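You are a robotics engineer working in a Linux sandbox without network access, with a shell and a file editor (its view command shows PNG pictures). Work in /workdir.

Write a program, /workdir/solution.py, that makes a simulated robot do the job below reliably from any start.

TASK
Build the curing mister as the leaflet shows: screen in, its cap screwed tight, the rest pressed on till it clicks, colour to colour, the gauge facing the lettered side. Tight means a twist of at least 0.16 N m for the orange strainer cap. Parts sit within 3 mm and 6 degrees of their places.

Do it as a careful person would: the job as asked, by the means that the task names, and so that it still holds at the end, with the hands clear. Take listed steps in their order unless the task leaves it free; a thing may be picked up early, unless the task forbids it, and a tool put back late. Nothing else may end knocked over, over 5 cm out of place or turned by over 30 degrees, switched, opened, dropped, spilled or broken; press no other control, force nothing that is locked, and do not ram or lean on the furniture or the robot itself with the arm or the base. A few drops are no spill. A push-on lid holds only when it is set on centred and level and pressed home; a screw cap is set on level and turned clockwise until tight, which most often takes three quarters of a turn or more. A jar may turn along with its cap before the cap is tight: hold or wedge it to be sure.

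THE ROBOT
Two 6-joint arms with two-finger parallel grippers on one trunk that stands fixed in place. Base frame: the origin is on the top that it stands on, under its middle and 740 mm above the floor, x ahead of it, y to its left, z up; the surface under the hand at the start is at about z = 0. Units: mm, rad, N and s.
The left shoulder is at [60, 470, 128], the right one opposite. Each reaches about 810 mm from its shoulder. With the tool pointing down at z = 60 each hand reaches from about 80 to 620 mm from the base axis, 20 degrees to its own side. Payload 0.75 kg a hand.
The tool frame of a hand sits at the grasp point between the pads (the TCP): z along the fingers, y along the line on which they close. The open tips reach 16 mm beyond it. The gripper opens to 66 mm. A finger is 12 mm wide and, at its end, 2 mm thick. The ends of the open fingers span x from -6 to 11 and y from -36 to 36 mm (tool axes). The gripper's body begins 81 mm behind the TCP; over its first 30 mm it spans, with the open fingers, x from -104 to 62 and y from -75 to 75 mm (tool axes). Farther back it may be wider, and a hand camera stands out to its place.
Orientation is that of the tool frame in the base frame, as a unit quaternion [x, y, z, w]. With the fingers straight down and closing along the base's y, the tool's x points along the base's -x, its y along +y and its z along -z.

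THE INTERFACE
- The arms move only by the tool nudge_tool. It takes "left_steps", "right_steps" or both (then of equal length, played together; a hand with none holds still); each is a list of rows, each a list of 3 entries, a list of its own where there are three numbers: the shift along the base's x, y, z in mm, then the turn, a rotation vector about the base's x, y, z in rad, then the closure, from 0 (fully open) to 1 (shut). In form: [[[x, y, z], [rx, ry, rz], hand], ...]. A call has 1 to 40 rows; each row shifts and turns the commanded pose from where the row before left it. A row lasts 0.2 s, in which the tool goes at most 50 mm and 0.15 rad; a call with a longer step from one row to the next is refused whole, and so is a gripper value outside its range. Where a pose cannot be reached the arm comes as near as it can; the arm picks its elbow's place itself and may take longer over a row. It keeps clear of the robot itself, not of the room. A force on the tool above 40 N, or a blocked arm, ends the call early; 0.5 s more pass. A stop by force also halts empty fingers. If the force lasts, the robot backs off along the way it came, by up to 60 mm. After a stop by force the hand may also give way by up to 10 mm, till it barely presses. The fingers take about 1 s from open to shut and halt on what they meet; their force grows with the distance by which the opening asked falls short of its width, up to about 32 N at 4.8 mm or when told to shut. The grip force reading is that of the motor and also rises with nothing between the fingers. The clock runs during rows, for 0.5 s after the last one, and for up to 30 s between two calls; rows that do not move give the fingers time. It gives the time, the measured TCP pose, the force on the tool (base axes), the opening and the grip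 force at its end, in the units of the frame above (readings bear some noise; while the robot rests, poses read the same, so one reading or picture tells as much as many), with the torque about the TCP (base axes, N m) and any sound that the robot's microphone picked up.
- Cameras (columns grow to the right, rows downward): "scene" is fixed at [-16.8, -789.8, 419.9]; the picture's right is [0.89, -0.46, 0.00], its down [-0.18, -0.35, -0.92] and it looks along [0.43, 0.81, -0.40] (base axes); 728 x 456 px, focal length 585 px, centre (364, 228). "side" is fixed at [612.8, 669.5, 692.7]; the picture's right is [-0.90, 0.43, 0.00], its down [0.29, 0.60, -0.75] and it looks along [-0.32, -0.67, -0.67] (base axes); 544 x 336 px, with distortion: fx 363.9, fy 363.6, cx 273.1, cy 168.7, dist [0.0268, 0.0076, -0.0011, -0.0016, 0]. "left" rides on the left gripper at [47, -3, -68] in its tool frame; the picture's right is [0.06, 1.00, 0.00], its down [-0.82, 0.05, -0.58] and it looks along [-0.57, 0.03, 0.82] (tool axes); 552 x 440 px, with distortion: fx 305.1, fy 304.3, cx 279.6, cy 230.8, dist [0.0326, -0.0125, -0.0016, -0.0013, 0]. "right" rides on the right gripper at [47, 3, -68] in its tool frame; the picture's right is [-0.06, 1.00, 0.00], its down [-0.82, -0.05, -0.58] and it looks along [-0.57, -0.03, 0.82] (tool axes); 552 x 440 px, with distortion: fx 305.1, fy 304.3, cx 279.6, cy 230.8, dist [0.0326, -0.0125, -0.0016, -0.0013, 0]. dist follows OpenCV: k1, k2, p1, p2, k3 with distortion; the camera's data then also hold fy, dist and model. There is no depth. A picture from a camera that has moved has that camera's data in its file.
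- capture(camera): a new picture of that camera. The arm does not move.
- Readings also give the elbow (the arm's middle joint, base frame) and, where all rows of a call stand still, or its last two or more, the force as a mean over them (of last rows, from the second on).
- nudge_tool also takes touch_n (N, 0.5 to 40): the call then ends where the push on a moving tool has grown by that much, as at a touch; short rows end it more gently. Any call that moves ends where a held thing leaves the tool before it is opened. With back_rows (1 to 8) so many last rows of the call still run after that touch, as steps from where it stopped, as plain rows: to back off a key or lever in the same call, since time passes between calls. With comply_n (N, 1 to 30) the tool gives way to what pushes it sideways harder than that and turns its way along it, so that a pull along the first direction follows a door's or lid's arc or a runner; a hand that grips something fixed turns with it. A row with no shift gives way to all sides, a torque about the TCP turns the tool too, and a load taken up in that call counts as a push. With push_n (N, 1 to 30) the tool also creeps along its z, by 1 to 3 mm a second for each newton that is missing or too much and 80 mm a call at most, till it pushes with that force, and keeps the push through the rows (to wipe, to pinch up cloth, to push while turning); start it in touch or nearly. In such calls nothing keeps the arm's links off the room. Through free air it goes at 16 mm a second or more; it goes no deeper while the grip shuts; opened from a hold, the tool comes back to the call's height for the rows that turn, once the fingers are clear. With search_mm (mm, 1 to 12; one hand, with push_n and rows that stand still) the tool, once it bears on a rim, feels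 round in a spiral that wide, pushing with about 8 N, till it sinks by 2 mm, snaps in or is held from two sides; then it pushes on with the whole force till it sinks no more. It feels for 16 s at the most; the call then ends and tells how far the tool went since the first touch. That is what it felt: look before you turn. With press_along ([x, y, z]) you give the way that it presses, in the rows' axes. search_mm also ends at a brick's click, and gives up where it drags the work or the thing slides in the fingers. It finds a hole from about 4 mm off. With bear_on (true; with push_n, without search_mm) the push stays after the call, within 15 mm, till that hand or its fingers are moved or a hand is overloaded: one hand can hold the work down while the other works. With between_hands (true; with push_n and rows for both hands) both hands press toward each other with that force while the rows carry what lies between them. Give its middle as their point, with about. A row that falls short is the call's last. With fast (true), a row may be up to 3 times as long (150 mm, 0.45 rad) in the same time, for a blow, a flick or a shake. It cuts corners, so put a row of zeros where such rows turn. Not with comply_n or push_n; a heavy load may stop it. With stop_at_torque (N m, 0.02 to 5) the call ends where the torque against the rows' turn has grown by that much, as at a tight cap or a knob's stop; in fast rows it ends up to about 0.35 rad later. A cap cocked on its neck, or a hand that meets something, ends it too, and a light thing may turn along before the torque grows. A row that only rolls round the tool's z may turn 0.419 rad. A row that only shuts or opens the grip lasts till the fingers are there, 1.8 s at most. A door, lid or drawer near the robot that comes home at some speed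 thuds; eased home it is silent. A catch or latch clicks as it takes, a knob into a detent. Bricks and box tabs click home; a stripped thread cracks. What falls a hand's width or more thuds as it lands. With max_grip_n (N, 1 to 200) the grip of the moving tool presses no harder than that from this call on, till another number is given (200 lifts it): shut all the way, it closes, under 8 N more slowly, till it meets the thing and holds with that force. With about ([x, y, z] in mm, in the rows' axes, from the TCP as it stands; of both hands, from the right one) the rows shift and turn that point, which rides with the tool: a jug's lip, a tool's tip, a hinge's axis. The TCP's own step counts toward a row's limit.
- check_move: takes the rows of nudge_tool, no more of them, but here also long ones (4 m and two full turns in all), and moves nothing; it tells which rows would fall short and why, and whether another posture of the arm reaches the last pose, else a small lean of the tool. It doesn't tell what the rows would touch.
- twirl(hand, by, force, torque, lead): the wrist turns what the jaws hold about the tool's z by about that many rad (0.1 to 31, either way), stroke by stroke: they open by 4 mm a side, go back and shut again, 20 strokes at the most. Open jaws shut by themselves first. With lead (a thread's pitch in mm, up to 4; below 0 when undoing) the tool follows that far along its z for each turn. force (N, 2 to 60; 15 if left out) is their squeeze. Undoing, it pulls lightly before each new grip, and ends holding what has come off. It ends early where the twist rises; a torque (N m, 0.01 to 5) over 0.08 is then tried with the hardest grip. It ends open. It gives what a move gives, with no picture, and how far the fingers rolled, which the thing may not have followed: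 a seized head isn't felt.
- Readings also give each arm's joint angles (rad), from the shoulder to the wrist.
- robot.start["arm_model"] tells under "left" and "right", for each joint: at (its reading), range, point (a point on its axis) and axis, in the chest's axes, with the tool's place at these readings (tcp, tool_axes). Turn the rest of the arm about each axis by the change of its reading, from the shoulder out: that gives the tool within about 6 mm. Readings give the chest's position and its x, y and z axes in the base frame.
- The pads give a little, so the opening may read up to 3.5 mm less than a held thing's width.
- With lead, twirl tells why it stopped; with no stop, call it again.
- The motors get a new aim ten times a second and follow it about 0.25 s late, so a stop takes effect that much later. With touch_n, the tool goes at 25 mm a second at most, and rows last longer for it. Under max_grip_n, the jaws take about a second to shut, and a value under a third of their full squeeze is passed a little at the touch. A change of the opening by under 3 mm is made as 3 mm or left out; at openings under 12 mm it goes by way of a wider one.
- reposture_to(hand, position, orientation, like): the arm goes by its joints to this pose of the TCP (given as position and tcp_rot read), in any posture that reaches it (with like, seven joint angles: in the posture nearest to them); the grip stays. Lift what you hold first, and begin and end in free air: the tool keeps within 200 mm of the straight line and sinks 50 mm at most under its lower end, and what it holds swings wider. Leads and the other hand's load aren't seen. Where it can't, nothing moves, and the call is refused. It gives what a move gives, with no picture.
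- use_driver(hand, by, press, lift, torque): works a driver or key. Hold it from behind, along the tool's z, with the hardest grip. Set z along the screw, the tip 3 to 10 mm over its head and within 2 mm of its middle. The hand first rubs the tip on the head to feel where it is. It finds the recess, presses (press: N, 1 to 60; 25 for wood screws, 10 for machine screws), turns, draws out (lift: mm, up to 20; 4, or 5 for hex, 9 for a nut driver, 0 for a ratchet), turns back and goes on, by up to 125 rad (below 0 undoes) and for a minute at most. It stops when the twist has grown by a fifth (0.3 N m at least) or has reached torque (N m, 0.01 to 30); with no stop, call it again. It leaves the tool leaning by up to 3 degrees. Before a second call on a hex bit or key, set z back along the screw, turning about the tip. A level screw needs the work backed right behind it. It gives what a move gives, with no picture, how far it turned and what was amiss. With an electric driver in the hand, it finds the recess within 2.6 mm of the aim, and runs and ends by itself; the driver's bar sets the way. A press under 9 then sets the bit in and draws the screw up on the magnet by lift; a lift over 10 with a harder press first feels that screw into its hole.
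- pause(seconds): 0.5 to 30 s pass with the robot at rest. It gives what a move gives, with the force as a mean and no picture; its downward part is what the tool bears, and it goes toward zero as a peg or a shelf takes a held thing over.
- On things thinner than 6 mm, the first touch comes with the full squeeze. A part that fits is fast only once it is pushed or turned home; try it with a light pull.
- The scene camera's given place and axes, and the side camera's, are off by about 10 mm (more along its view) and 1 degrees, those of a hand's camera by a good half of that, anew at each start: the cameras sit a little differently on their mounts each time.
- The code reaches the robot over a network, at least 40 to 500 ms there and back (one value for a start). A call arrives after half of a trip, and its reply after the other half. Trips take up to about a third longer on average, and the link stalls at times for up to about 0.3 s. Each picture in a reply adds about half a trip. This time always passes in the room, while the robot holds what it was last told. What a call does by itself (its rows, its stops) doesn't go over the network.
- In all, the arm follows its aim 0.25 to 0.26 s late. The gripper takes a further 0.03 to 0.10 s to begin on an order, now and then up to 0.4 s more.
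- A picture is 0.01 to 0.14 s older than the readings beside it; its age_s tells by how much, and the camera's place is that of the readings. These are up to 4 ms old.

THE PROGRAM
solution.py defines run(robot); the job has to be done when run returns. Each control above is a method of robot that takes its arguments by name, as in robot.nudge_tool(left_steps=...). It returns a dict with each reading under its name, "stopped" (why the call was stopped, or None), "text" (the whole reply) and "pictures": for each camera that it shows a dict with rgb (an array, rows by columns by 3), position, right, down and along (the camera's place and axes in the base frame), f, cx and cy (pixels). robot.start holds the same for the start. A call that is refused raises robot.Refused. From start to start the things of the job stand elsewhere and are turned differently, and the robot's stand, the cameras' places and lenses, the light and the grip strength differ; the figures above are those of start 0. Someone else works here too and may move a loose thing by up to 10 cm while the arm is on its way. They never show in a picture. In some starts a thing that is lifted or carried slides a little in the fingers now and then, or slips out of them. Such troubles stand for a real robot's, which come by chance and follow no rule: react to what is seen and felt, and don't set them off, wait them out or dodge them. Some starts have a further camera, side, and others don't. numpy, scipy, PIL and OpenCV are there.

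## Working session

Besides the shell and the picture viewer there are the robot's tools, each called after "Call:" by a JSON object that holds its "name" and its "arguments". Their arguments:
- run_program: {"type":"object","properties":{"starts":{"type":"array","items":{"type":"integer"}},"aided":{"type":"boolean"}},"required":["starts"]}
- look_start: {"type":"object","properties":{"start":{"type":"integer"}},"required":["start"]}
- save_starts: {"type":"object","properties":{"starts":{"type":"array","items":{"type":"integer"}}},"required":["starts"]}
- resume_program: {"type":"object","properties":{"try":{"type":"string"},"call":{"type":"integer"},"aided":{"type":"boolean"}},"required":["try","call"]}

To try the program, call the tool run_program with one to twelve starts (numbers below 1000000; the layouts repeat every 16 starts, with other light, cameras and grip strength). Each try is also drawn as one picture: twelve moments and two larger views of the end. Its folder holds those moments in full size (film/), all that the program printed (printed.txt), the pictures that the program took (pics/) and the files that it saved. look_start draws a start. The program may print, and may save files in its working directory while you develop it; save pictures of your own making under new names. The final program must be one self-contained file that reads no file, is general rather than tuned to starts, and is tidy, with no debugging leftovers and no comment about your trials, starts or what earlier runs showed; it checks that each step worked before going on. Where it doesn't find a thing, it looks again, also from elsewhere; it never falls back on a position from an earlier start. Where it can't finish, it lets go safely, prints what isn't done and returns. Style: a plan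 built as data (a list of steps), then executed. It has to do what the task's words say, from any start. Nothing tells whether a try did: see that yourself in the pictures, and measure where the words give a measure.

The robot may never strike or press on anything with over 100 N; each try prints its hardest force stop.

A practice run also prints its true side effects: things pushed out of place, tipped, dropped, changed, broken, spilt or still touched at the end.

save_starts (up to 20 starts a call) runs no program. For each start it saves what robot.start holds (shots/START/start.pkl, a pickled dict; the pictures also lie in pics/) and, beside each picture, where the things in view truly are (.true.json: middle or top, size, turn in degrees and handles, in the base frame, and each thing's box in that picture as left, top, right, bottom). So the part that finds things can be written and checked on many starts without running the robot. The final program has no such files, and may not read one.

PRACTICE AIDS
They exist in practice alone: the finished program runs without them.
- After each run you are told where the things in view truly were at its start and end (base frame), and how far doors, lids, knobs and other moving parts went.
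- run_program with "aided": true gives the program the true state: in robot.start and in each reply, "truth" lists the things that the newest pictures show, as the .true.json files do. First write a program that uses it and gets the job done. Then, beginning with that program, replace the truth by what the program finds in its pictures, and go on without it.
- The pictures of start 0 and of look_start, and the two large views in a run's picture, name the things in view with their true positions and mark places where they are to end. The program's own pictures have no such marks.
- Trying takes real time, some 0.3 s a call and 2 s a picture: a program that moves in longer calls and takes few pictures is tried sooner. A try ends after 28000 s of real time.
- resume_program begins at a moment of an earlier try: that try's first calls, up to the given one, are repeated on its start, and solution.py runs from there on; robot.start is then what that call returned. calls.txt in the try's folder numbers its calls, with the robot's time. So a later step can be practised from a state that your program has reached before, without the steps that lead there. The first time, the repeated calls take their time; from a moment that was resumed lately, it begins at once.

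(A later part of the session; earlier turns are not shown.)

```bash
cd /workdir && cat src/10_geometry.py src/20_shapes.py src/25_parts.py
```

```text
"""Builds the curing mister with two arms, guided by the hand cameras.

Poses are 4x4 matrices (mm, base frame). A part's own frame has its origin in the mouth of its
socket and z along its axis, pointing up once it is fitted.
"""
from dataclasses import dataclass
from functools import cached_property

import cv2
import numpy as np
from scipy.spatial import ConvexHull
from scipy.spatial.transform import Rotation

DEG = np.pi / 180
X, Y, Z = 0, 1, 2
RANDOM = np.random.default_rng(1)


# ---------------------------------------------------------------- geometry

def shift(x=0.0, y=0.0, z=0.0):
    """Translation; like the other helpers here it also works on stacks."""
    offset = np.stack(np.broadcast_arrays(x, y, z), -1)
    pose = np.tile(np.eye(4), offset.shape[:-1] + (1, 1))
    pose[..., :3, 3] = offset
    return pose


def turn(axis, angle):
    pose = np.tile(np.eye(4), np.shape(angle) + (1, 1))
    i, j = (axis + 1) % 3, (axis + 2) % 3
    pose[..., i, i] = pose[..., j, j] = np.cos(angle)
    pose[..., j, i] = np.sin(angle)
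    pose[..., i, j] = -np.sin(angle)
    return pose


def frame(rotation, position):
    pose = np.eye(4)
    pose[:3, :3], pose[:3, 3] = rotation, position
    return pose


def inv(pose):
    back = pose.copy()
    back[..., :3, :3] = np.swapaxes(pose[..., :3, :3], -1, -2)
    back[..., :3, 3:] = -back[..., :3, :3] @ pose[..., :3, 3:]
    return back


def rotate(pose, vectors):
    return vectors @ np.swapaxes(pose[..., :3, :3], -1, -2)


def apply(pose, points):
    return rotate(pose, points) + (pose[..., None, :3, 3] if pose.ndim > 2 else pose[:3, 3])


def norm(vectors):
    return np.sqrt((np.asarray(vectors) ** 2).sum(-1))


def unit(vectors):
    return vectors / np.maximum(norm(vectors), 1e-9)[..., None]


def wrap(angle):
    return (angle + np.pi) % (2 * np.pi) - np.pi


def moved(pose, step):
    """The pose shifted by step[:3] and turned about its origin by step[3:], in the outer axes."""
    return frame(cv2.Rodrigues(np.array(step[3:], float))[0] @ pose[:3, :3], pose[:3, 3] + step[:3])


def between(start, end):
    """The step that moves start to end."""
    spin = Rotation.from_matrix(end[:3, :3] @ start[:3, :3].T).as_rotvec()
    return np.r_[end[:3, 3] - start[:3, 3], spin]


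def tilt_of(pose):
    """Angle between the pose's z axis and straight up."""
    return np.arccos(np.clip(pose[..., 2, 2], -1, 1))


def heading(vector):
    return np.arctan2(vector[..., 1], vector[..., 0])


# ---------------------------------------------------------------- arm kinematics

UPPER_ARM, FOREARM, HAND, ELBOW_CRANK = 305.9, 300.0, 199.7, 0.196
SIDES = {"left": -1, "right": 1}
JOINT_LOW = np.array([-2.2, -1.5, 0.65, -1.9, 0.22, -2.85])
JOINT_HIGH = np.array([2.9, 1.15, 2.85, 1.9, 2.10, 2.85])


def shoulder(side):
    return np.array([60.0, -470.0 * side, 128.0])


def links(side, joints):
    """Frames of the elbow, the wrist and the tool."""
    q = np.moveaxis(joints, -1, 0)
    waist = shift(*shoulder(side)) @ turn(Z, side * q[0])
    elbow = waist @ turn(Y, q[1] + ELBOW_CRANK) @ shift(z=UPPER_ARM) @ turn(Y, q[2] - ELBOW_CRANK)
    wrist = elbow @ shift(z=FOREARM) @ turn(Z, side * q[3]) @ turn(Y, q[4])
    return elbow, wrist, wrist @ turn(Z, side * q[5]) @ shift(z=HAND)


def forward(side, joints):
    return links(side, joints)[2]


def inverse(side, tool):
    """Joint angles for a tool pose; out of reach, those of the stretched arm."""
    wrist = tool[..., :3, 3] - HAND * tool[..., :3, 2] - shoulder(side)
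    cosine = (norm(wrist) ** 2 - UPPER_ARM ** 2 - FOREARM ** 2) / (2 * UPPER_ARM * FOREARM)
    bend = np.arccos(np.clip(cosine, -1, 1))
    lift = (np.arctan2(norm(wrist[..., :2]), wrist[..., 2])
            - np.arctan2(FOREARM * np.sin(bend), UPPER_ARM + FOREARM * np.cos(bend)))
    rest = turn(Y, -lift - bend) @ turn(Z, -heading(wrist)) @ tool
    return np.stack([side * heading(wrist), lift - ELBOW_CRANK, bend + ELBOW_CRANK,
                     side * heading(rest[..., :2, 2]), tilt_of(rest),
                     side * np.arctan2(rest[..., 2, 1], -rest[..., 2, 0])], -1)


def within_limits(joints, margin=0.0):
    return ((joints > JOINT_LOW + margin) & (joints < JOINT_HIGH - margin)).all(-1)


def jacobian(side, joints):
    tool = forward(side, joints)
    return np.array([between(tool, other) for other in forward(side, joints + 1e-5 * np.eye(6))]).T / 1e-5
# ---------------------------------------------------------------- shapes

MATERIALS = ["other", "red", "yellow", "green", "blue", "orange", "black", "white", "steel", "mesh",
             "brass", "block", "wood", "finger"]


def cone(material, low, high, radius, top_radius=None, at=(0, 0, 0), axis=(0, 0, 1)):
    """A cylinder or cut cone: base point, axis, length, both radii, material."""
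    return np.r_[np.add(at, np.multiply(axis, low)), axis, high - low, radius, top_radius or radius,
                 MATERIALS.index(material)]


class Shape:
    """A solid made of cones and convex hulls, with sample points on its edges and faces."""

    def __init__(self, cones=(), hulls=(), edge_step=1.5, face_step=4.0):
        self.cones = np.array(cones, float).reshape(-1, 10)
        self.hulls = [(MATERIALS.index(material), ConvexHull(corners)) for material, corners in hulls]
        self.planes = [np.unique(hull.equations.round(5), axis=0) for _, hull in self.hulls]
        self.edge_step, self.face_step = edge_step, face_step

    @staticmethod
    def _ring(axis, radius, step):
        angles = np.linspace(0, 2 * np.pi, max(8, int(2 * np.pi * radius / step)), endpoint=False)[:, None]
        first = unit(np.cross(axis, [1, 0.1, 0]))
        return np.cos(angles) * first + np.sin(angles) * np.cross(axis, first)

    @cached_property
    def creases(self):
        """Rows of point and direction along all sharp edges."""
        rows = []
        for piece in self.cones:
            base, axis = piece[:3], piece[3:6]
            for height, radius in ((0, piece[7]), (piece[6], piece[8])):
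                ring = self._ring(axis, radius, self.edge_step)
                rows.append(np.c_[base + axis * height + radius * ring, np.cross(axis, ring)])
        for _, hull in self.hulls:
            for face, corner in np.ndindex(hull.neighbors.shape):
                other = hull.neighbors[face, corner]
                if other > face and hull.equations[face, :3] @ hull.equations[other, :3] < 0.9999:
                    start, end = hull.points[np.delete(hull.simplices[face], corner)]
                    count = int(norm(end - start) / (2 * self.edge_step)) + 1
                    points = start + (end - start) * (np.arange(count)[:, None] + 0.5) / count
                    rows.append(np.c_[points, np.tile(unit(end - start), (count, 1))])
        return np.vstack(rows)

    def outline(self, eye):
        """The creases and the cones' flanks as seen from a point in the shape's frame."""
        rows = [self.creases]
        for piece in self.cones:
            base, axis, length, radius = piece[:3], piece[3:6], piece[6], piece[7]
            slope, height = (piece[8] - radius) / length, (eye - base) @ axis
            across = eye - base - height * axis
            cosine = (radius + slope * height) / (norm(across) + 1e-9)
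            count = int(length / self.edge_step * 1.5)
            if abs(cosine) < 0.98 and count > 1:
                heights = (np.arange(count)[:, None] + 0.5) / count * length
                for sine in np.sqrt(1 - cosine ** 2) * np.array([-1, 1]):
                    out = unit(across) * cosine + np.cross(axis, unit(across)) * sine
                    rows.append(np.c_[base + axis * heights + out * (radius + slope * heights),
                                      np.tile(unit(axis + slope * out), (count, 1))])
        return np.hsplit(np.vstack(rows), 2)

    @cached_property
    def skin(self):
        """Points, normals, areas and materials of samples of the outer surface."""
        rows, step = [], self.face_step

        def add(points, normals, area, material):
            rows.append(np.c_[points, np.broadcast_to(normals, points.shape),
                              np.tile([area / len(points), material], (len(points), 1))])

        for piece in self.cones:
            base, axis, (length, low, high, material) = piece[:3], piece[3:6], piece[6:]
            count = max(1, round(length / step))
            for share in (np.arange(count) + 0.5) / count:
                radius = low + share * (high - low)
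                ring = self._ring(axis, radius, step * 1.3)
                add(base + axis * share * length + ring * radius, unit(ring + axis * (low - high) / length),
                    2 * np.pi * radius * np.hypot(length, low - high) / count, material)
            for height, radius, way in ((0, low, -1), (length, high, 1)):
                count = max(1, round(radius / step))
                for inner in (np.arange(count) + 0.5) / count * radius:
                    add(base + axis * height + inner * self._ring(axis, inner, step * 1.3), way * axis,
                        2 * np.pi * inner * radius / count, material)
        for material, hull in self.hulls:
            for corners, plane in zip(hull.points[hull.simplices], hull.equations):
                area = norm(np.cross(corners[1] - corners[0], corners[2] - corners[0])) / 2
                if area > step ** 2:
                    add(RANDOM.dirichlet([1, 1, 1], int(area / step ** 2 / 3) + 1) @ corners, plane[:3], area, material)
        rows = np.vstack(rows)
        rows = rows[~self.contains(rows[:, :3] + 0.3 * rows[:, 3:6])]
        return rows[:, :3], rows[:, 3:6], rows[:, 6], rows[:, 7].astype(int)

    @cached_property
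    def convex_pieces(self):
        """Corner points of each convex piece."""
        rings = [self._ring(piece[3:6], 1, 0.4) for piece in self.cones]
        return [np.vstack([piece[:3] + ring * piece[7], piece[:3] + piece[3:6] * piece[6] + ring * piece[8]])
                for piece, ring in zip(self.cones, rings)] + [hull.points for _, hull in self.hulls]

    def contains(self, points):
        inside = np.zeros(len(points), bool)
        for piece in self.cones:
            height = (points - piece[:3]) @ piece[3:6]
            radius = piece[7] + (piece[8] - piece[7]) * height / piece[6]
            inside |= (height > 0) & (height < piece[6]) & (norm(points - piece[:3]) ** 2 < radius ** 2 + height ** 2)
        for planes in self.planes:
            inside |= (points @ planes[:, :3].T + planes[:, 3] < 0).all(1)
        return inside


def cast(scene, rays):
    """Depth, material and scene index of what unit rays from the origin hit in [(shape, pose)]."""
    depth, material, item = np.full(len(rays), np.inf), np.zeros(len(rays), int), np.full(len(rays), -1)
    cones = np.vstack([np.c_[apply(pose, shape.cones[:, :3]), rotate(pose, shape.cones[:, 3:6]),
                             shape.cones[:, 6:], np.full(len(shape.cones), index)]
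                       for index, (shape, pose) in enumerate(scene)])
    middle = cones[:, :3] + cones[:, 3:6] * cones[:, 6:7] / 2
    bound = norm(middle) ** 2 - cones[:, 6] ** 2 / 4 - cones[:, 7:9].max(1) ** 2
    which, ray = np.nonzero(middle @ rays.T > np.sqrt(np.maximum(bound, 0))[:, None])
    cones, way = cones[which], rays[ray]
    base, axis, length = cones[:, :3], cones[:, 3:6], cones[:, 6]
    along, offset = (way * axis).sum(1) + 1e-12, (base * axis).sum(1)
    slope = (cones[:, 8] - cones[:, 7]) / length
    radius = cones[:, 7] - slope * offset
    a = 1 - along ** 2 * (1 + slope ** 2) + 1e-12
    b = along * offset - (way * base).sum(1) - radius * slope * along
    square = b ** 2 - a * (norm(base) ** 2 - offset ** 2 - radius ** 2)
    first, second = (-b - np.sqrt(abs(square))) / a, (-b + np.sqrt(abs(square))) / a
    caps = np.array([offset, offset + length]) / along
    near = np.maximum(np.where((a > 0) | (slope * along > 0), first, -np.inf), caps.min(0))
    far = np.minimum(np.where((a > 0) | (slope * along <= 0), second, np.inf), caps.max(0))
    hits = np.nonzero((square > 0) & (near < far) & (near > 0))[0]
    hits = hits[np.argsort(-near[hits])]
    depth[ray[hits]], material[ray[hits]], item[ray[hits]] = near[hits], cones[hits, 9], cones[hits, 10]
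    for index, (shape, pose) in enumerate(scene):
        for (hull_material, _), planes in zip(shape.hulls, shape.planes):
            normals = rotate(pose, planes[:, :3])
            facing = normals @ rays.T + 1e-12
            reach = (normals @ pose[:3, 3] - planes[:, 3])[:, None] / facing
            near, far = np.where(facing < 0, reach, -np.inf).max(0), np.where(facing > 0, reach, np.inf).min(0)
            hits = (near < far) & (near > 0) & (near < depth)
            depth[hits], material[hits], item[hits] = near[hits], hull_material, index
    return depth, material, item


def finger_shape(side):
    """One finger in the tool frame, with the gripper shut."""
    tip = [(7.4, 17), (-2.5, 17), (1.3, -1)]
    profiles = [tip + [(15.7, -25), (5.7, -25)], [(15.7, -25), (5.7, -25), (8.8, -42), (18.2, -38)],
                [(18.2, -38), (8.8, -42), (18, -51), (24.9, -45), (26.2, -51), (21.7, -57), (17, -55)],
                [(2.5, 17)] + tip[1:] + [(-17.6, -48.3), (-26.3, -48.3)],
                [(-17.6, -48.3), (-26.3, -48.3), (-31, -62), (-23, -62)],
                [(21.7, -57), (17, -55), (-25, -60), (-25, -75), (18, -75)]]
    return Shape(hulls=[("finger", [(x, side * (PAD_SLOPE * (FINGER_TIP - z) + thickness), z) for x, z in profile
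                                    for thickness in (0, min(20, 1.9 + 0.44 * (FINGER_TIP - z)))])
                        for profile in profiles], edge_step=0.6)


FINGER_TIP, PAD_SLOPE, PAD = 17.0, 0.102, np.array([2.5, 0, 11])
FINGERS = {side: finger_shape(side) for side in (1, -1)}


def finger_outline(width):
    """Points and directions along the finger edges that stand out against any background."""
    points, ways = [], []
    for side in (1, -1):
        def corner(x, z, outer=False):
            back = FINGER_TIP - z
            return np.array([x, side * (width / 2 + (1.9 + 0.442 * back if outer else PAD_SLOPE * back)), z])

        for start, end, way, shares in ((corner(7.4, 17), corner(-2.5, 17), -1, np.linspace(0.2, 0.8, 8)),
                                        (corner(-2.5, 17), corner(-25.1, -45), -1, np.linspace(0.04, 0.9, 25)),
                                        (corner(7.4, 17, True), corner(15.8, -25, True), 1, np.linspace(0.04, 0.9, 25))):
            points.append(start + (end - start) * shares[:, None])
            ways.append(np.tile(unit(end - start) * way * side, (len(shares), 1)))
    return np.vstack(points), np.vstack(ways)


def finger_scene(tool, width):
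    return [(shape, tool @ shift(y=side * width / 2)) for side, shape in FINGERS.items()]
# ---------------------------------------------------------------- the board, the block and the parts

BOARD_TOP, BOARD_HALF = 12.0, np.array([165, 420])
PEGS = [(62, y) for y in (-365, -295, -225, 235, 320)]
BLOCK_TOP, BLOCK_HALF, WASHER, SPIGOT_LENGTH = 37.0, np.array([150, 55]), 3.0, 10.5
WELL, WELL_TOP = (-116, 24), 22.0
SPIGOTS = {"gauge": (-46, 30, 4.9, "steel"), "drain cap": (-119, -36, 3.9, "black"), "hose tail": (-51, -31, 4.9, "blue"),
           "red riser": (14, 30, 4.9, "red"), "yellow riser": (67, 30, 4.9, "yellow"), "green riser": (120, 30, 4.9, "green"),
           "red knob": (14, -31, 3.9, "red"), "yellow knob": (67, -31, 3.9, "yellow"), "green knob": (120, -31, 3.9, "green")}


def slab(half, profile):
    return [(sx * (half[0] - inset), sy * (half[1] - inset), z) for sx in (-1, 1) for sy in (-1, 1) for inset, z in profile]


def block_shape(fitted=()):
    """The block and the parts on it. The origin is the middle of the top face; the lettered side faces -y."""
    cones = [cone("brass", 0, WELL_TOP, 16.4, at=WELL + (0,))]
    hulls = [("block", slab(BLOCK_HALF, ((2, 0), (0, -2), (0, -23.5), (1.5, -25))))]
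    for x, y, radius, colour in SPIGOTS.values():
        cones.append(cone("brass", WASHER, WASHER + SPIGOT_LENGTH, radius, at=(x, y, 0)))
        if colour == "steel":
            hulls.append((colour, [(x + 12.4 * np.cos(a), y + 12.4 * np.sin(a), z)
                                   for a in np.arange(6) * 60 * DEG for z in (0, WASHER)]))
        else:
            cones.append(cone(colour, 0, WASHER, 12.45, at=(x, y, 0)))
    for part in fitted:
        cones += list(part.shape.cones + np.r_[part.seat, np.zeros(7)])
    return Shape(cones, hulls, edge_step=2.2, face_step=7.0)


BOARD = Shape([cone("wood", 0, 12, 4.5, at=peg + (0,)) for peg in PEGS],
              [("wood", slab(BOARD_HALF, ((1, 0), (0, -1), (0, -BOARD_TOP))))], edge_step=4.0, face_step=18.0)


@dataclass(eq=False)
class Part:
    """seat: where its origin belongs on the block; entry: how far above that it first meets its spigot or well.

    grips: (height, radius, spin) of the places to hold it; lying: its tilt when it lies; bore: its socket's radius.
    """
    name: str
    shape: Shape
    colours: tuple
    length: float
    grips: tuple
    seat: tuple
    entry: float = SPIGOT_LENGTH
    lying: float = 90 * DEG
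    bore: float = 0.0
    round: bool = True
    reversible: bool = False
    stands_on_head: bool = False
    confirmed: bool = False
    pose: np.ndarray = None
    held: bool = False
    fitted: bool = False

    def middle(self, pose=None):
        pose = self.pose if pose is None else pose
        return pose[..., :3, 3] + pose[..., :3, 2] * self.length / 2


def make_parts():
    """All the parts by name, those that are hardest to mistake first."""
    def on_spigot(name, height=0.0):
        return SPIGOTS[name][:2] + (WASHER + height,)

    risers, knobs, nozzles = [], [], []
    for colour, length in (("red", 78), ("yellow", 103), ("green", 128)):
        riser = [cone(colour, 0, 17.4, 10.45), cone(colour, 17.4, 18.2, 10.45, 9.6), cone("white", 18.2, length - 14, 6.95),
                 cone("white", length - 14, length - 9.8, 8.8), cone("brass", length - 9.8, length - 0.5, 3.9)]
        knob = [cone(colour, 0, 13.4, 8.9), cone(colour, 13.4, 15.3, 8.9, 14.2), cone(colour, 15.3, 25.9, 14.2),
                cone(colour, 25.9, 26.9, 14.2, 13.2)]
        nozzle = [cone(colour, 0, 19.2, 9.5), cone(colour, 19.2, 23, 9.5, 5), cone("brass", 23, 28, 4.45, 3.6)]
        risers.append(Part(colour + " riser", Shape(riser, face_step=5.0), (colour,), length, ((12, 10.5, 0),),
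                           on_spigot(colour + " riser"), lying=91.3 * DEG))
        knobs.append(Part(colour + " knob", Shape(knob), (colour,), 27, ((20.5, 14.2, 0),),
                          on_spigot(colour + " knob"), lying=93 * DEG, stands_on_head=True))
        nozzles.append(Part(colour + " nozzle", Shape(nozzle, face_step=3.5), (colour,), 28, ((11, 9.5, 0),),
                            on_spigot(colour + " riser", length - 10), entry=10))
    dial = dict(at=(0, 0, 40), axis=(0, 1, 0))
    gauge = [cone("steel", 0, 17.3, 10.45), cone("steel", 17.3, 21, 4.2), cone("black", -8.8, 9.7, 19.85, **dial),
             cone("white", -9.9, -8.8, 17.5, **dial)]
    tail = [cone("blue", 0, 17.5, 10.45), cone("blue", 17.5, 25, 8.5, 6.4)] + [cone("blue", z, z + 7, 7.6, 6.4) for z in (25, 32, 39)]
    screen = [cone("white", 0, 3.9, 11.3), cone("mesh", 3.9, 38.1, 10.85), cone("white", 38.1, 42, 11.3)]
    others = [Part("strainer cap", Shape([cone("orange", 0, 38.9, 20.7), cone("orange", 38.9, 41.5, 20.7, 17.7)], face_step=6.0),
                   ("orange",), 42, ((30, 20.7, 0),), WELL + (8,), entry=WELL_TOP - 8, bore=17),
              Part("gauge", Shape(gauge, face_step=5.0), ("black", "steel"), 60, ((40, 20, 90), (40, 20, -90), (40, 9.3, 0), (40, 9.3, 180)),
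                   on_spigot("gauge"), lying=92 * DEG, round=False),
              Part("hose tail", Shape(tail), ("blue",), 46, ((12.5, 10.5, 0),), on_spigot("hose tail"), lying=96 * DEG),
              Part("screen", Shape(screen), ("white", "mesh"), 42, ((33, 11, 0),), WELL + (0,), entry=WELL_TOP, reversible=True),
              Part("drain cap", Shape([cone("black", 0, 18.5, 9.47), cone("black", 18.5, 19.9, 9.47, 8.4)], face_step=3.0),
                   ("black",), 20, ((12, 9.45, 0),), on_spigot("drain cap"), bore=4.3)]
    return {part.name: part for part in risers + knobs + nozzles + others}
```

```bash
cd /workdir && cat src/35_vision.py src/38_room.py
```

```text
COLOUR_LOW, COLOUR_STEP, COLOUR_CELLS = np.array([-1.1, -1.8, -2.0]), np.array([0.025, 0.025, 0.125]), (104, 104, 30)


def colour_cells(features):
    cells = ((features - COLOUR_LOW.astype(np.float32)) / COLOUR_STEP.astype(np.float32)).astype(np.int32)
    return np.ravel_multi_index(np.moveaxis(cells, -1, 0), COLOUR_CELLS, mode="clip")


def colour_tables():
    """Per colour cell: how common it is, and the evidence for each material. The last cell is 'unseen'."""
    grid = COLOUR_LOW + COLOUR_STEP * (np.indices(COLOUR_CELLS).reshape(3, -1).T + 0.5)
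    density = np.zeros((len(grid), len(MATERIALS)), np.float32)
    for material, weight, mean, (aa, ba, bb, ca, cb, cc) in COLOURS:
        root = np.array([[aa, 0, 0], [ba, bb, 0], [ca, cb, cc]])
        distance = norm((grid - mean) @ np.linalg.inv(root).T) ** 2
        density[:, MATERIALS.index(material)] += weight / (aa * bb * cc) * (1 + distance / 12) ** -7.5
    shares = np.where(np.isin(MATERIALS, ["other", "wood"]), 1, 0.02).astype(np.float32)
    overall = density @ shares + 0.01
    evidence = np.clip(np.log(density / (overall[:, None] - density * (shares == 1)) + 1e-9) / 2, -1, 1)
    return np.log(overall), np.pad(evidence, ((0, 1), (0, 0)))


COMMONNESS, EVIDENCE = colour_tables()
UNSEEN = len(COMMONNESS)


class View:
    """An undistorted hand-camera picture, with the camera's pose and the fingers that block it."""

    def __init__(self, picture):
        size, distortion = picture["rgb"].shape[1::-1], np.array(picture.get("dist", np.zeros(5)), float)
        lens = np.array([[picture["f"], 0, picture["cx"]], [0, picture.get("fy", picture["f"]), picture["cy"]], [0, 0, 1]])
        ideal = cv2.getOptimalNewCameraMatrix(lens, distortion, size, 0)[0]
        self.size, self.focal, self.centre = np.array(size), ideal.diagonal()[:2], ideal[:2, 2]
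        maps = cv2.initUndistortRectifyMap(lens, distortion, None, ideal, size, cv2.CV_32FC1)
        self.rgb = cv2.remap(picture["rgb"].astype(np.float32), *maps, cv2.INTER_LINEAR, borderMode=cv2.BORDER_REPLICATE)
        left, _, right = np.linalg.svd(np.c_[picture["right"], picture["down"], picture["along"]])
        self.reported = self.camera = frame(left @ right, picture["position"])
        self.blockers = []

    def pixels(self, points):
        """Where points given in the camera's frame appear."""
        return points[..., :2] / np.maximum(points[..., 2:], 1) * self.focal + self.centre

    def rays(self, pixels):
        return unit(np.concatenate([(pixels - self.centre) / self.focal, np.ones(pixels.shape[:-1] + (1,))], -1))

    def shows(self, pixels, margin=6):
        return ((pixels > margin) & (pixels < self.size - 1 - margin)).all(-1)

    def sample(self, pixels):
        return cv2.remap(self.rgb, pixels.astype(np.float32), None, cv2.INTER_LINEAR, borderMode=cv2.BORDER_REPLICATE)

    def silhouette(self, scene, grow):
        """Mask of the pixels covered by [(shape, pose in the camera's frame)]."""
        mask = np.zeros(self.rgb.shape[:2], np.uint8)
        for shape, pose in scene:
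            for corners in shape.convex_pieces:
                points = apply(pose, corners)
                if points[:, 2].max() > 10:
                    pixels = np.clip(self.pixels(points), -9000, 9000).round().astype(np.int32)
                    cv2.fillConvexPoly(mask, cv2.convexHull(pixels), 1)
        return cv2.dilate(mask, np.ones((2 * grow + 1,) * 2, np.uint8)) > 0

    def colours(self, hidden):
        """Each pixel's two log colour ratios, less the picture's cast, and log brightness against its surroundings."""
        rgb = cv2.GaussianBlur(self.rgb, (0, 0), 0.7) + np.float32(10)
        grey = rgb.mean(2)
        small = np.where(hidden, np.median(grey[~hidden]), grey)[4::8, 4::8].clip(0, 255).astype(np.uint8)
        window = int(np.clip(8 * self.focal[0] / max(self.camera[2, 3], 1), 6, 24)) * 2 + 1
        around = cv2.resize(cv2.medianBlur(small, window).astype(np.float32), grey.shape[::-1])
        features = np.log(np.dstack([rgb[..., 0] / rgb[..., 1], rgb[..., 2] / rgb[..., 1], grey / around]))
        some = features[::11, ::11][~hidden[::11, ::11]]
        casts = np.stack(np.meshgrid(*[np.arange(-7, 8) * 0.02] * 2, [0.0]), -1).reshape(-1, 1, 3)
        fits = COMMONNESS[colour_cells(some - casts)].mean(1) - (norm(casts[:, 0]) / 0.2) ** 2
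        return features - casts[fits.argmax(), 0].astype(np.float32)

    @cached_property
    def cells(self):
        hidden = self.silhouette(self.blockers, 3)
        cells = colour_cells(self.colours(hidden))
        cells[hidden] = cells[[0, -1]] = cells[:, [0, -1]] = UNSEEN
        return cells

    def cells_at(self, pixels, cells=None):
        column, row = np.moveaxis(np.clip(pixels + 0.5, 0, self.size - 1).astype(np.int32), -1, 0)
        return (self.cells if cells is None else cells)[row, column]


def agreement(shape, poses, view, cells=None):
    """For each pose: the seen area of the shape (mm^2) and that area weighted by colour evidence."""
    points, normals, areas, materials = shape.skin
    poses = inv(view.camera) @ poses
    points, normals = apply(poses, points), rotate(poses, normals)
    seen = view.cells_at(view.pixels(points), cells)
    areas = areas * np.maximum(-(points * normals).sum(-1) / norm(points), 0) * (seen != UNSEEN)
    return areas.sum(-1), (areas * EVIDENCE[seen, materials]).sum(-1)


def visible_edges(view, scene):
    """Edge points of scene[0] that part two materials: points, outward image normals, inner material."""
    shape, pose = scene[0]
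    points, ways = shape.outline(inv(pose)[:3, 3])
    placed = apply(pose, points)
    keep = view.shows(view.pixels(placed)) & (placed[:, 2] > 15)
    points, placed, pixels = points[keep], placed[keep], view.pixels(placed[keep])
    normals = unit(view.pixels(placed + 0.1 * rotate(pose, ways[keep])) - pixels)[:, ::-1] * [1, -1]
    rays = view.rays(np.vstack([pixels + normals * offset for offset in (0, -0.4, 0.4, -2, 2)]))
    depth, material, item = (values.reshape(5, -1) for values in cast(scene, rays))
    keep = ((depth[0] > norm(placed) - 0.5) & (material[1] != material[2])
            & (material[1] == material[3]) & (material[2] == material[4]))
    flip = (item[1] != 0) & (item[2] == 0)
    normals[flip] *= -1
    return points[keep], normals[keep], np.where(flip, material[2], material[1])[keep]


def find_edges(view, pixels, normals, inner, reach):
    """Offset along each normal to the likeliest edge, and its weight."""
    offsets = np.arange(-reach - 2.5, reach + 2.51, 0.5)
    line = pixels[:, None] + normals[:, None] * offsets[:, None]
    profile = sum(view.sample(line + side * normals[:, None, ::-1] * [1, -1]) for side in (-1, 0, 1)) / 3
    logs = np.log(profile + 12)
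    logs -= 0.7 * logs.mean(2, keepdims=True)
    strength, contrast = norm(profile[:, 7:-3] - profile[:, 3:-7]), norm(logs[:, 7:-3] - logs[:, 3:-7])
    evidence = EVIDENCE[view.cells_at(line), inner[:, None]]
    peaks = np.zeros(strength.shape, bool)
    peaks[:, 1:-1] = (strength[:, 1:-1] >= strength[:, 2:]) & (strength[:, 1:-1] > strength[:, :-2])
    offsets = offsets[5:-5]
    score = (peaks * np.minimum(contrast, 0.3) * np.exp(-0.5 * (offsets / reach) ** 2)
             * np.exp(0.5 * (evidence[:, :-10] - evidence[:, 10:])))
    rows, best = np.arange(len(pixels)), np.clip(score.argmax(1), 1, len(offsets) - 2)
    before, top, after = (strength[rows, best + step] for step in (-1, 0, 1))
    fine = np.clip(0.5 * (before - after) / (before - 2 * top + after - 1e-9), -1, 1)
    return offsets[best] + 0.5 * fine, (score[rows, best] > 0.04) * np.minimum(top / 20, 1)


def edge_rows(view, points, normals, pivot):
    """How far each edge point moves along its normal (px) per step about the pivot; all in the camera's frame."""
    scaled = normals * view.focal / points[:, 2:]
    rows = np.c_[scaled, -(scaled * points[:, :2]).sum(1) / points[:, 2]]
    return np.c_[rows, np.cross(points - pivot, rows)]


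def stiffness(spread, axes=np.eye(4)):
    """Information matrix of a pose from its spreads (3 in mm, 3 in degrees) along the given axes."""
    both = np.kron(np.eye(2), axes[:3, :3])
    return both @ np.diag((np.array(spread) * [1, 1, 1, DEG, DEG, DEG]) ** -2.0) @ both.T


@dataclass
class Fit:
    pose: np.ndarray
    information: np.ndarray
    support: float
    count: int


def fit_edges(shape, pose, views, prior, others=(), reaches=(5, 3, 2), anchor=None, play=0.01):
    """Refines a pose on the edges in the views.

    The prior ties it to the anchor, the others may hide it, and each view may be off by `play` pixels.
    """
    anchor, slips = pose if anchor is None else anchor, np.zeros(2 * len(views))
    ties = np.diag(np.r_[np.zeros(6), np.full(len(slips), play ** -2.0)])
    ties[:6, :6] = prior
    for reach in reaches:
        matches = []
        for index, view in enumerate(views):
            to_camera = inv(view.camera)
            scene = [(thing, to_camera @ place) for thing, place in [(shape, pose), *others]] + view.blockers
            points, normals, inner = visible_edges(view, scene)
            if len(points):
                pixels = view.pixels(apply(scene[0][1], points)) + slips[2 * index:][:2]
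                offsets, weights = find_edges(view, pixels, normals, inner, reach)
                matches.append((view, points, normals, np.kron(np.eye(len(views))[index], normals),
                                pixels + normals * offsets[:, None], weights))
        if not matches:
            return Fit(pose, np.zeros((6, 6)), 0.0, 0)
        weights = np.concatenate([match[-1] for match in matches])
        for _ in range(4):
            rows, misses = [], []
            for view, points, normals, slip_rows, found, _ in matches:
                seen = inv(view.camera) @ pose
                placed = apply(seen, points)
                own_rows = edge_rows(view, placed, normals, seen[:3, 3]).reshape(-1, 3) @ view.camera[:3, :3].T
                rows.append(np.hstack([own_rows.reshape(-1, 6), slip_rows]))
                misses.append(((found - view.pixels(placed)) * normals).sum(1) - slip_rows @ slips)
            rows, misses = np.vstack(rows), np.concatenate(misses)
            weighted = rows.T * weights / (1 + (misses / max(0.5, reach / 4)) ** 2)
            step = np.linalg.solve(weighted @ rows + ties, weighted @ misses + ties @ np.r_[between(pose, anchor), -slips])
            pose, slips = moved(pose, step[:6]), slips + step[6:]
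    return Fit(pose, (weighted @ rows)[:6, :6], np.mean((weights > 0.4) & (abs(misses) < 1)), len(misses))


def finger_edges(view, tool, width):
    """The fingers' outline: points in the tool frame, their pixels and outward image normals."""
    points, ways = finger_outline(width)
    pixels = view.pixels(apply(tool, points))
    return points, pixels, unit(view.pixels(apply(tool, points + 0.1 * ways)) - pixels)[..., ::-1] * [1, -1]


def fit_mount(views, widths, mount):
    """The camera's pose in the tool frame, from the dark fingers' outlines; None if they aren't found."""
    start = inv(mount)
    grid = np.stack(np.meshgrid(np.arange(-18, 19, 2), np.arange(-18, 19, 2), np.arange(-27, 28, 3)), -1).reshape(-1, 3)
    tools, scores = shift(*grid.T) @ start, 0
    for view, width in zip(views, widths):
        _, pixels, normals = finger_edges(view, tools, width)
        inside, outside = (view.sample(pixels + side * normals).mean(2) for side in (-5, 5))
        scores += (np.clip(np.log((outside + 8) / (inside + 8)), 0, 0.7) * (inside < 80) * view.shows(pixels)).sum(1)
    tool, prior = tools[scores.argmax()], stiffness((4, 4, 7, 0.7, 0.7, 0.7))
    for reach in (9, 6, 4, 3, 2, 2):
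        lines = []
        for view, width in zip(views, widths):
            points, pixels, normals = finger_edges(view, tool, width)
            offsets = np.arange(-reach - 1, reach + 1.01, 0.25)
            grey = view.sample(pixels[:, None] + normals[:, None] * offsets[:, None]).mean(2)
            rise = (grey[:, 8:] - grey[:, :-8]) * (grey[:, :-8] < grey.min(1, keepdims=True) * 2 + 40)
            keep = view.shows(pixels, 8) & (rise.max(1) > 10)
            found = pixels + normals * offsets[4:-4][rise.argmax(1), None]
            lines.append((view, points[keep], normals[keep], found[keep]))
        for _ in range(6):
            rows = np.vstack([edge_rows(view, apply(tool, points), normals, tool[:3, 3]) for view, points, normals, _ in lines])
            misses = np.concatenate([((found - view.pixels(apply(tool, points))) * normals).sum(1)
                                     for view, points, normals, found in lines])
            weighted = rows.T / (max(0.4, reach / 5) ** 2 + misses ** 2)
            tool = moved(tool, np.linalg.solve(weighted @ rows + prior, weighted @ misses + prior @ between(tool, start)))
    return inv(tool) if np.sum(abs(misses) < 0.7) > 70 * len(views) else None
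# ---------------------------------------------------------------- the room, as obstacles

def solid(pose, half, radius=0.0):
    """A box with these half sizes, widened in x and y by a radius; without width that is a cylinder."""
    return np.r_[inv(pose)[:3].ravel(), half, radius]


def frame_along(axis, position):
    across = unit(np.cross([0.3, 0.5, 0.81], axis))
    return frame(np.c_[across, np.cross(axis, across), axis], position)


def cylinders(shape, pose):
    """Solids that enclose the shape's cones."""
    return [solid(pose @ frame_along(piece[3:6], piece[:3] + piece[3:6] * piece[6] / 2), (0, 0, piece[6] / 2), piece[7:9].max())
            for piece in shape.cones]


def distances(solids, points):
    """Signed distance from each point to each solid."""
    solids = solids.astype(np.float32)
    x, y, z = (abs(points.astype(np.float32) @ solids[:, 4 * i:4 * i + 3].T + solids[:, 4 * i + 3]) - solids[:, 12 + i]
               for i in range(3))
    across = np.hypot(np.maximum(x, 0), np.maximum(y, 0)) + np.minimum(np.maximum(x, y), 0) - solids[:, 15]
    return np.hypot(np.maximum(across, 0), np.maximum(z, 0)) + np.minimum(np.maximum(across, z), 0)


def clearance(solids, centres, radii, enough=30.0):
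    """For each set of spheres, its distance from the solids, counted up to `enough`."""
    solids, least = np.array(solids), np.full(len(centres), enough)
    for group in np.array_split(np.arange(len(radii)), -(-len(radii) // 8)):
        points = centres[:, group]
        middle = points.mean(1)
        extent = (norm(points - middle[:, None]) + radii[group]).max(1)
        near = distances(solids, middle) < (extent + least)[:, None]
        for index in np.nonzero(near.any(0))[0]:
            rows = near[:, index]
            gaps = distances(solids[index:index + 1], points[rows].reshape(-1, 3)).reshape(-1, len(group)) - radii[group]
            least[rows] = np.minimum(least[rows], gaps.min(1))
    return least


def gripper_spheres(width):
    """Rows of centre and radius in the tool frame: the fingers, and the rest with some margin."""
    fingers, rest = [], [(53, 0, -82, 15), (38, 0, -97, 15), (20, 0, -85, 17), (-20, 0, -85, 17), (-7, 0, -120, 40),
                         (-7, 0, -155, 42), (0, 0, -195, 44), (0, 0, -225, 42), (-50, 0, -122, 21)]
    for side in (-1, 1):
        for back in (1.2, 5, 10, 17, 26, 37, 50):
            radius = min(10, 1 + 0.22 * back)
            fingers += [(x, side * (width / 2 + PAD_SLOPE * back + radius), FINGER_TIP - back, radius)
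                        for x in np.linspace(-2.5 - 0.365 * back + 0.7 * radius, 7.4 + 0.22 * back - 0.7 * radius, 3)]
        rest += [(x, side * (width / 2 + 18), -62, 16) for x in (-13, 12)] + [(-97, side * 10, -122, 21), (-75, side * 10, -110, 21)]
        rest += [(x, side * y, -85, 19) for x in (-8, 8) for y in (14, 39, 64)]
    return np.array(fingers), np.array(rest, float)


def shape_spheres(shape, pose):
    """Spheres that roughly fill the shape."""
    rows = []
    for piece in shape.cones:
        radius, length = piece[7:9].max(), piece[6]
        inset = min(0.6 * radius, length / 2)
        for height in np.linspace(inset, length - inset, int((length - 2 * inset) / radius + 1.9)) if length > 5 else ():
            rows.append([*apply(pose, piece[:3] + piece[3:6] * height), radius])
    return np.array(rows)


class Room:
    """What is known of the things on the table."""

    def __init__(self, calibration):
        self.calibration, self.parts = calibration, make_parts()
        self.board, self.assembly = None, block_shape()

    @property
    def block(self):
        return self.calibration.block

    def seat(self, part, block=None):
        return (self.block if block is None else block) @ shift(*part.seat)

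    def set_fitted(self, part, fitted):
        part.fitted, part.pose = fitted, None
        self.assembly = block_shape([other for other in self.parts.values() if other.fitted])

    def loose(self, but=None):
        return [part for part in self.parts.values() if part.pose is not None and part is not but]

    def scene(self, near, but=None):
        """The things that can hide what is at a point."""
        return [(self.assembly, self.block)] * bool(norm(self.block[:3, 3] - near) < 300) + [
            (part.shape, part.pose) for part in self.loose(but) if norm(part.middle() - near) < 60 + part.length]

    def floors(self):
        board = [] if self.board is None else [solid(self.board @ shift(z=-BOARD_TOP), (*BOARD_HALF, BOARD_TOP))]
        return [solid(shift(z=-50), (3000, 3000, 50))] + board

    def things(self, but=None):
        """The robot's fixed parts and all that has been found, with room for what has not."""
        found = [solid(shift(z=50), (0, 0, 55), 55), solid(shift(-20, 20, 400), (0, 0, 400), 65)]
        for side in SIDES.values():
            foot = shift(*shoulder(side)[:2])
            found += [solid(foot, (0, 0, 22), 108), solid(foot, (0, 0, 330), 75)]
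        if self.board is None:
            return found + [solid(shift(450), (350, 600, 140)), solid(shift(700), (130, 400, 310))]
        leaflet = self.board @ shift(180, 0, -BOARD_TOP) @ turn(Y, 30 * DEG) @ shift(40, 0, 150)
        found += [solid(leaflet, (43, 218, 165)), solid(self.board @ shift(450), (70, 2000, 2000)),
                  solid(self.block @ shift(z=-13), (*BLOCK_HALF, 13))]
        unseen = [part.length for part in self.parts.values() if part.pose is None and not (part.fitted or part.held)]
        found += [solid(self.board @ shift(*peg), (0, 0, max(unseen + [12])), 5 + 6 * bool(unseen)) for peg in PEGS]
        return found + cylinders(self.assembly, self.block) + [
            piece for part in self.loose(but) for piece in cylinders(part.shape, part.pose)]

    def beyond_board(self, points):
        """How far the points are outside the board's outline; negative inside."""
        return (abs(apply(inv(self.board), points)[..., :2]) - BOARD_HALF).max(-1)

    def beyond_block(self, points):
        return (abs(apply(inv(self.block), points)[..., :2]) - BLOCK_HALF).max(-1)

    def ground(self, points):
        return np.where(self.beyond_block(points) < 0, BLOCK_TOP, BOARD_TOP * (self.beyond_board(points) < 0))

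    def gap(self, part, poses):
        """How far the part hovers over what it would rest on."""
        cones = part.shape.cones
        ends = apply(poses, np.vstack([cones[:, :3] + cones[:, 3:6] * cones[:, 6:7] * share for share in (0, 0.5, 1)]))
        radii = np.r_[cones[:, 7], cones[:, 7:9].mean(1), cones[:, 8]]
        slants = np.tile(norm(rotate(poses, cones[:, 3:6])[..., :2]), 3)
        return (ends[..., 2] - radii * slants - self.ground(ends)).min(-1)

    def in_work_area(self, points):
        """True around the board, off the robot's feet and the leaflet."""
        x, y = np.moveaxis(apply(inv(self.board), points)[..., :2], -1, 0)
        feet = np.minimum(*[norm(points[..., :2] - shoulder(side)[:2]) for side in SIDES.values()])
        return ((self.beyond_board(points) < 190) & (feet > 105) & (norm(points[..., :2]) > 50)
                & ~((x > 182) & (abs(y) < 212)))
```

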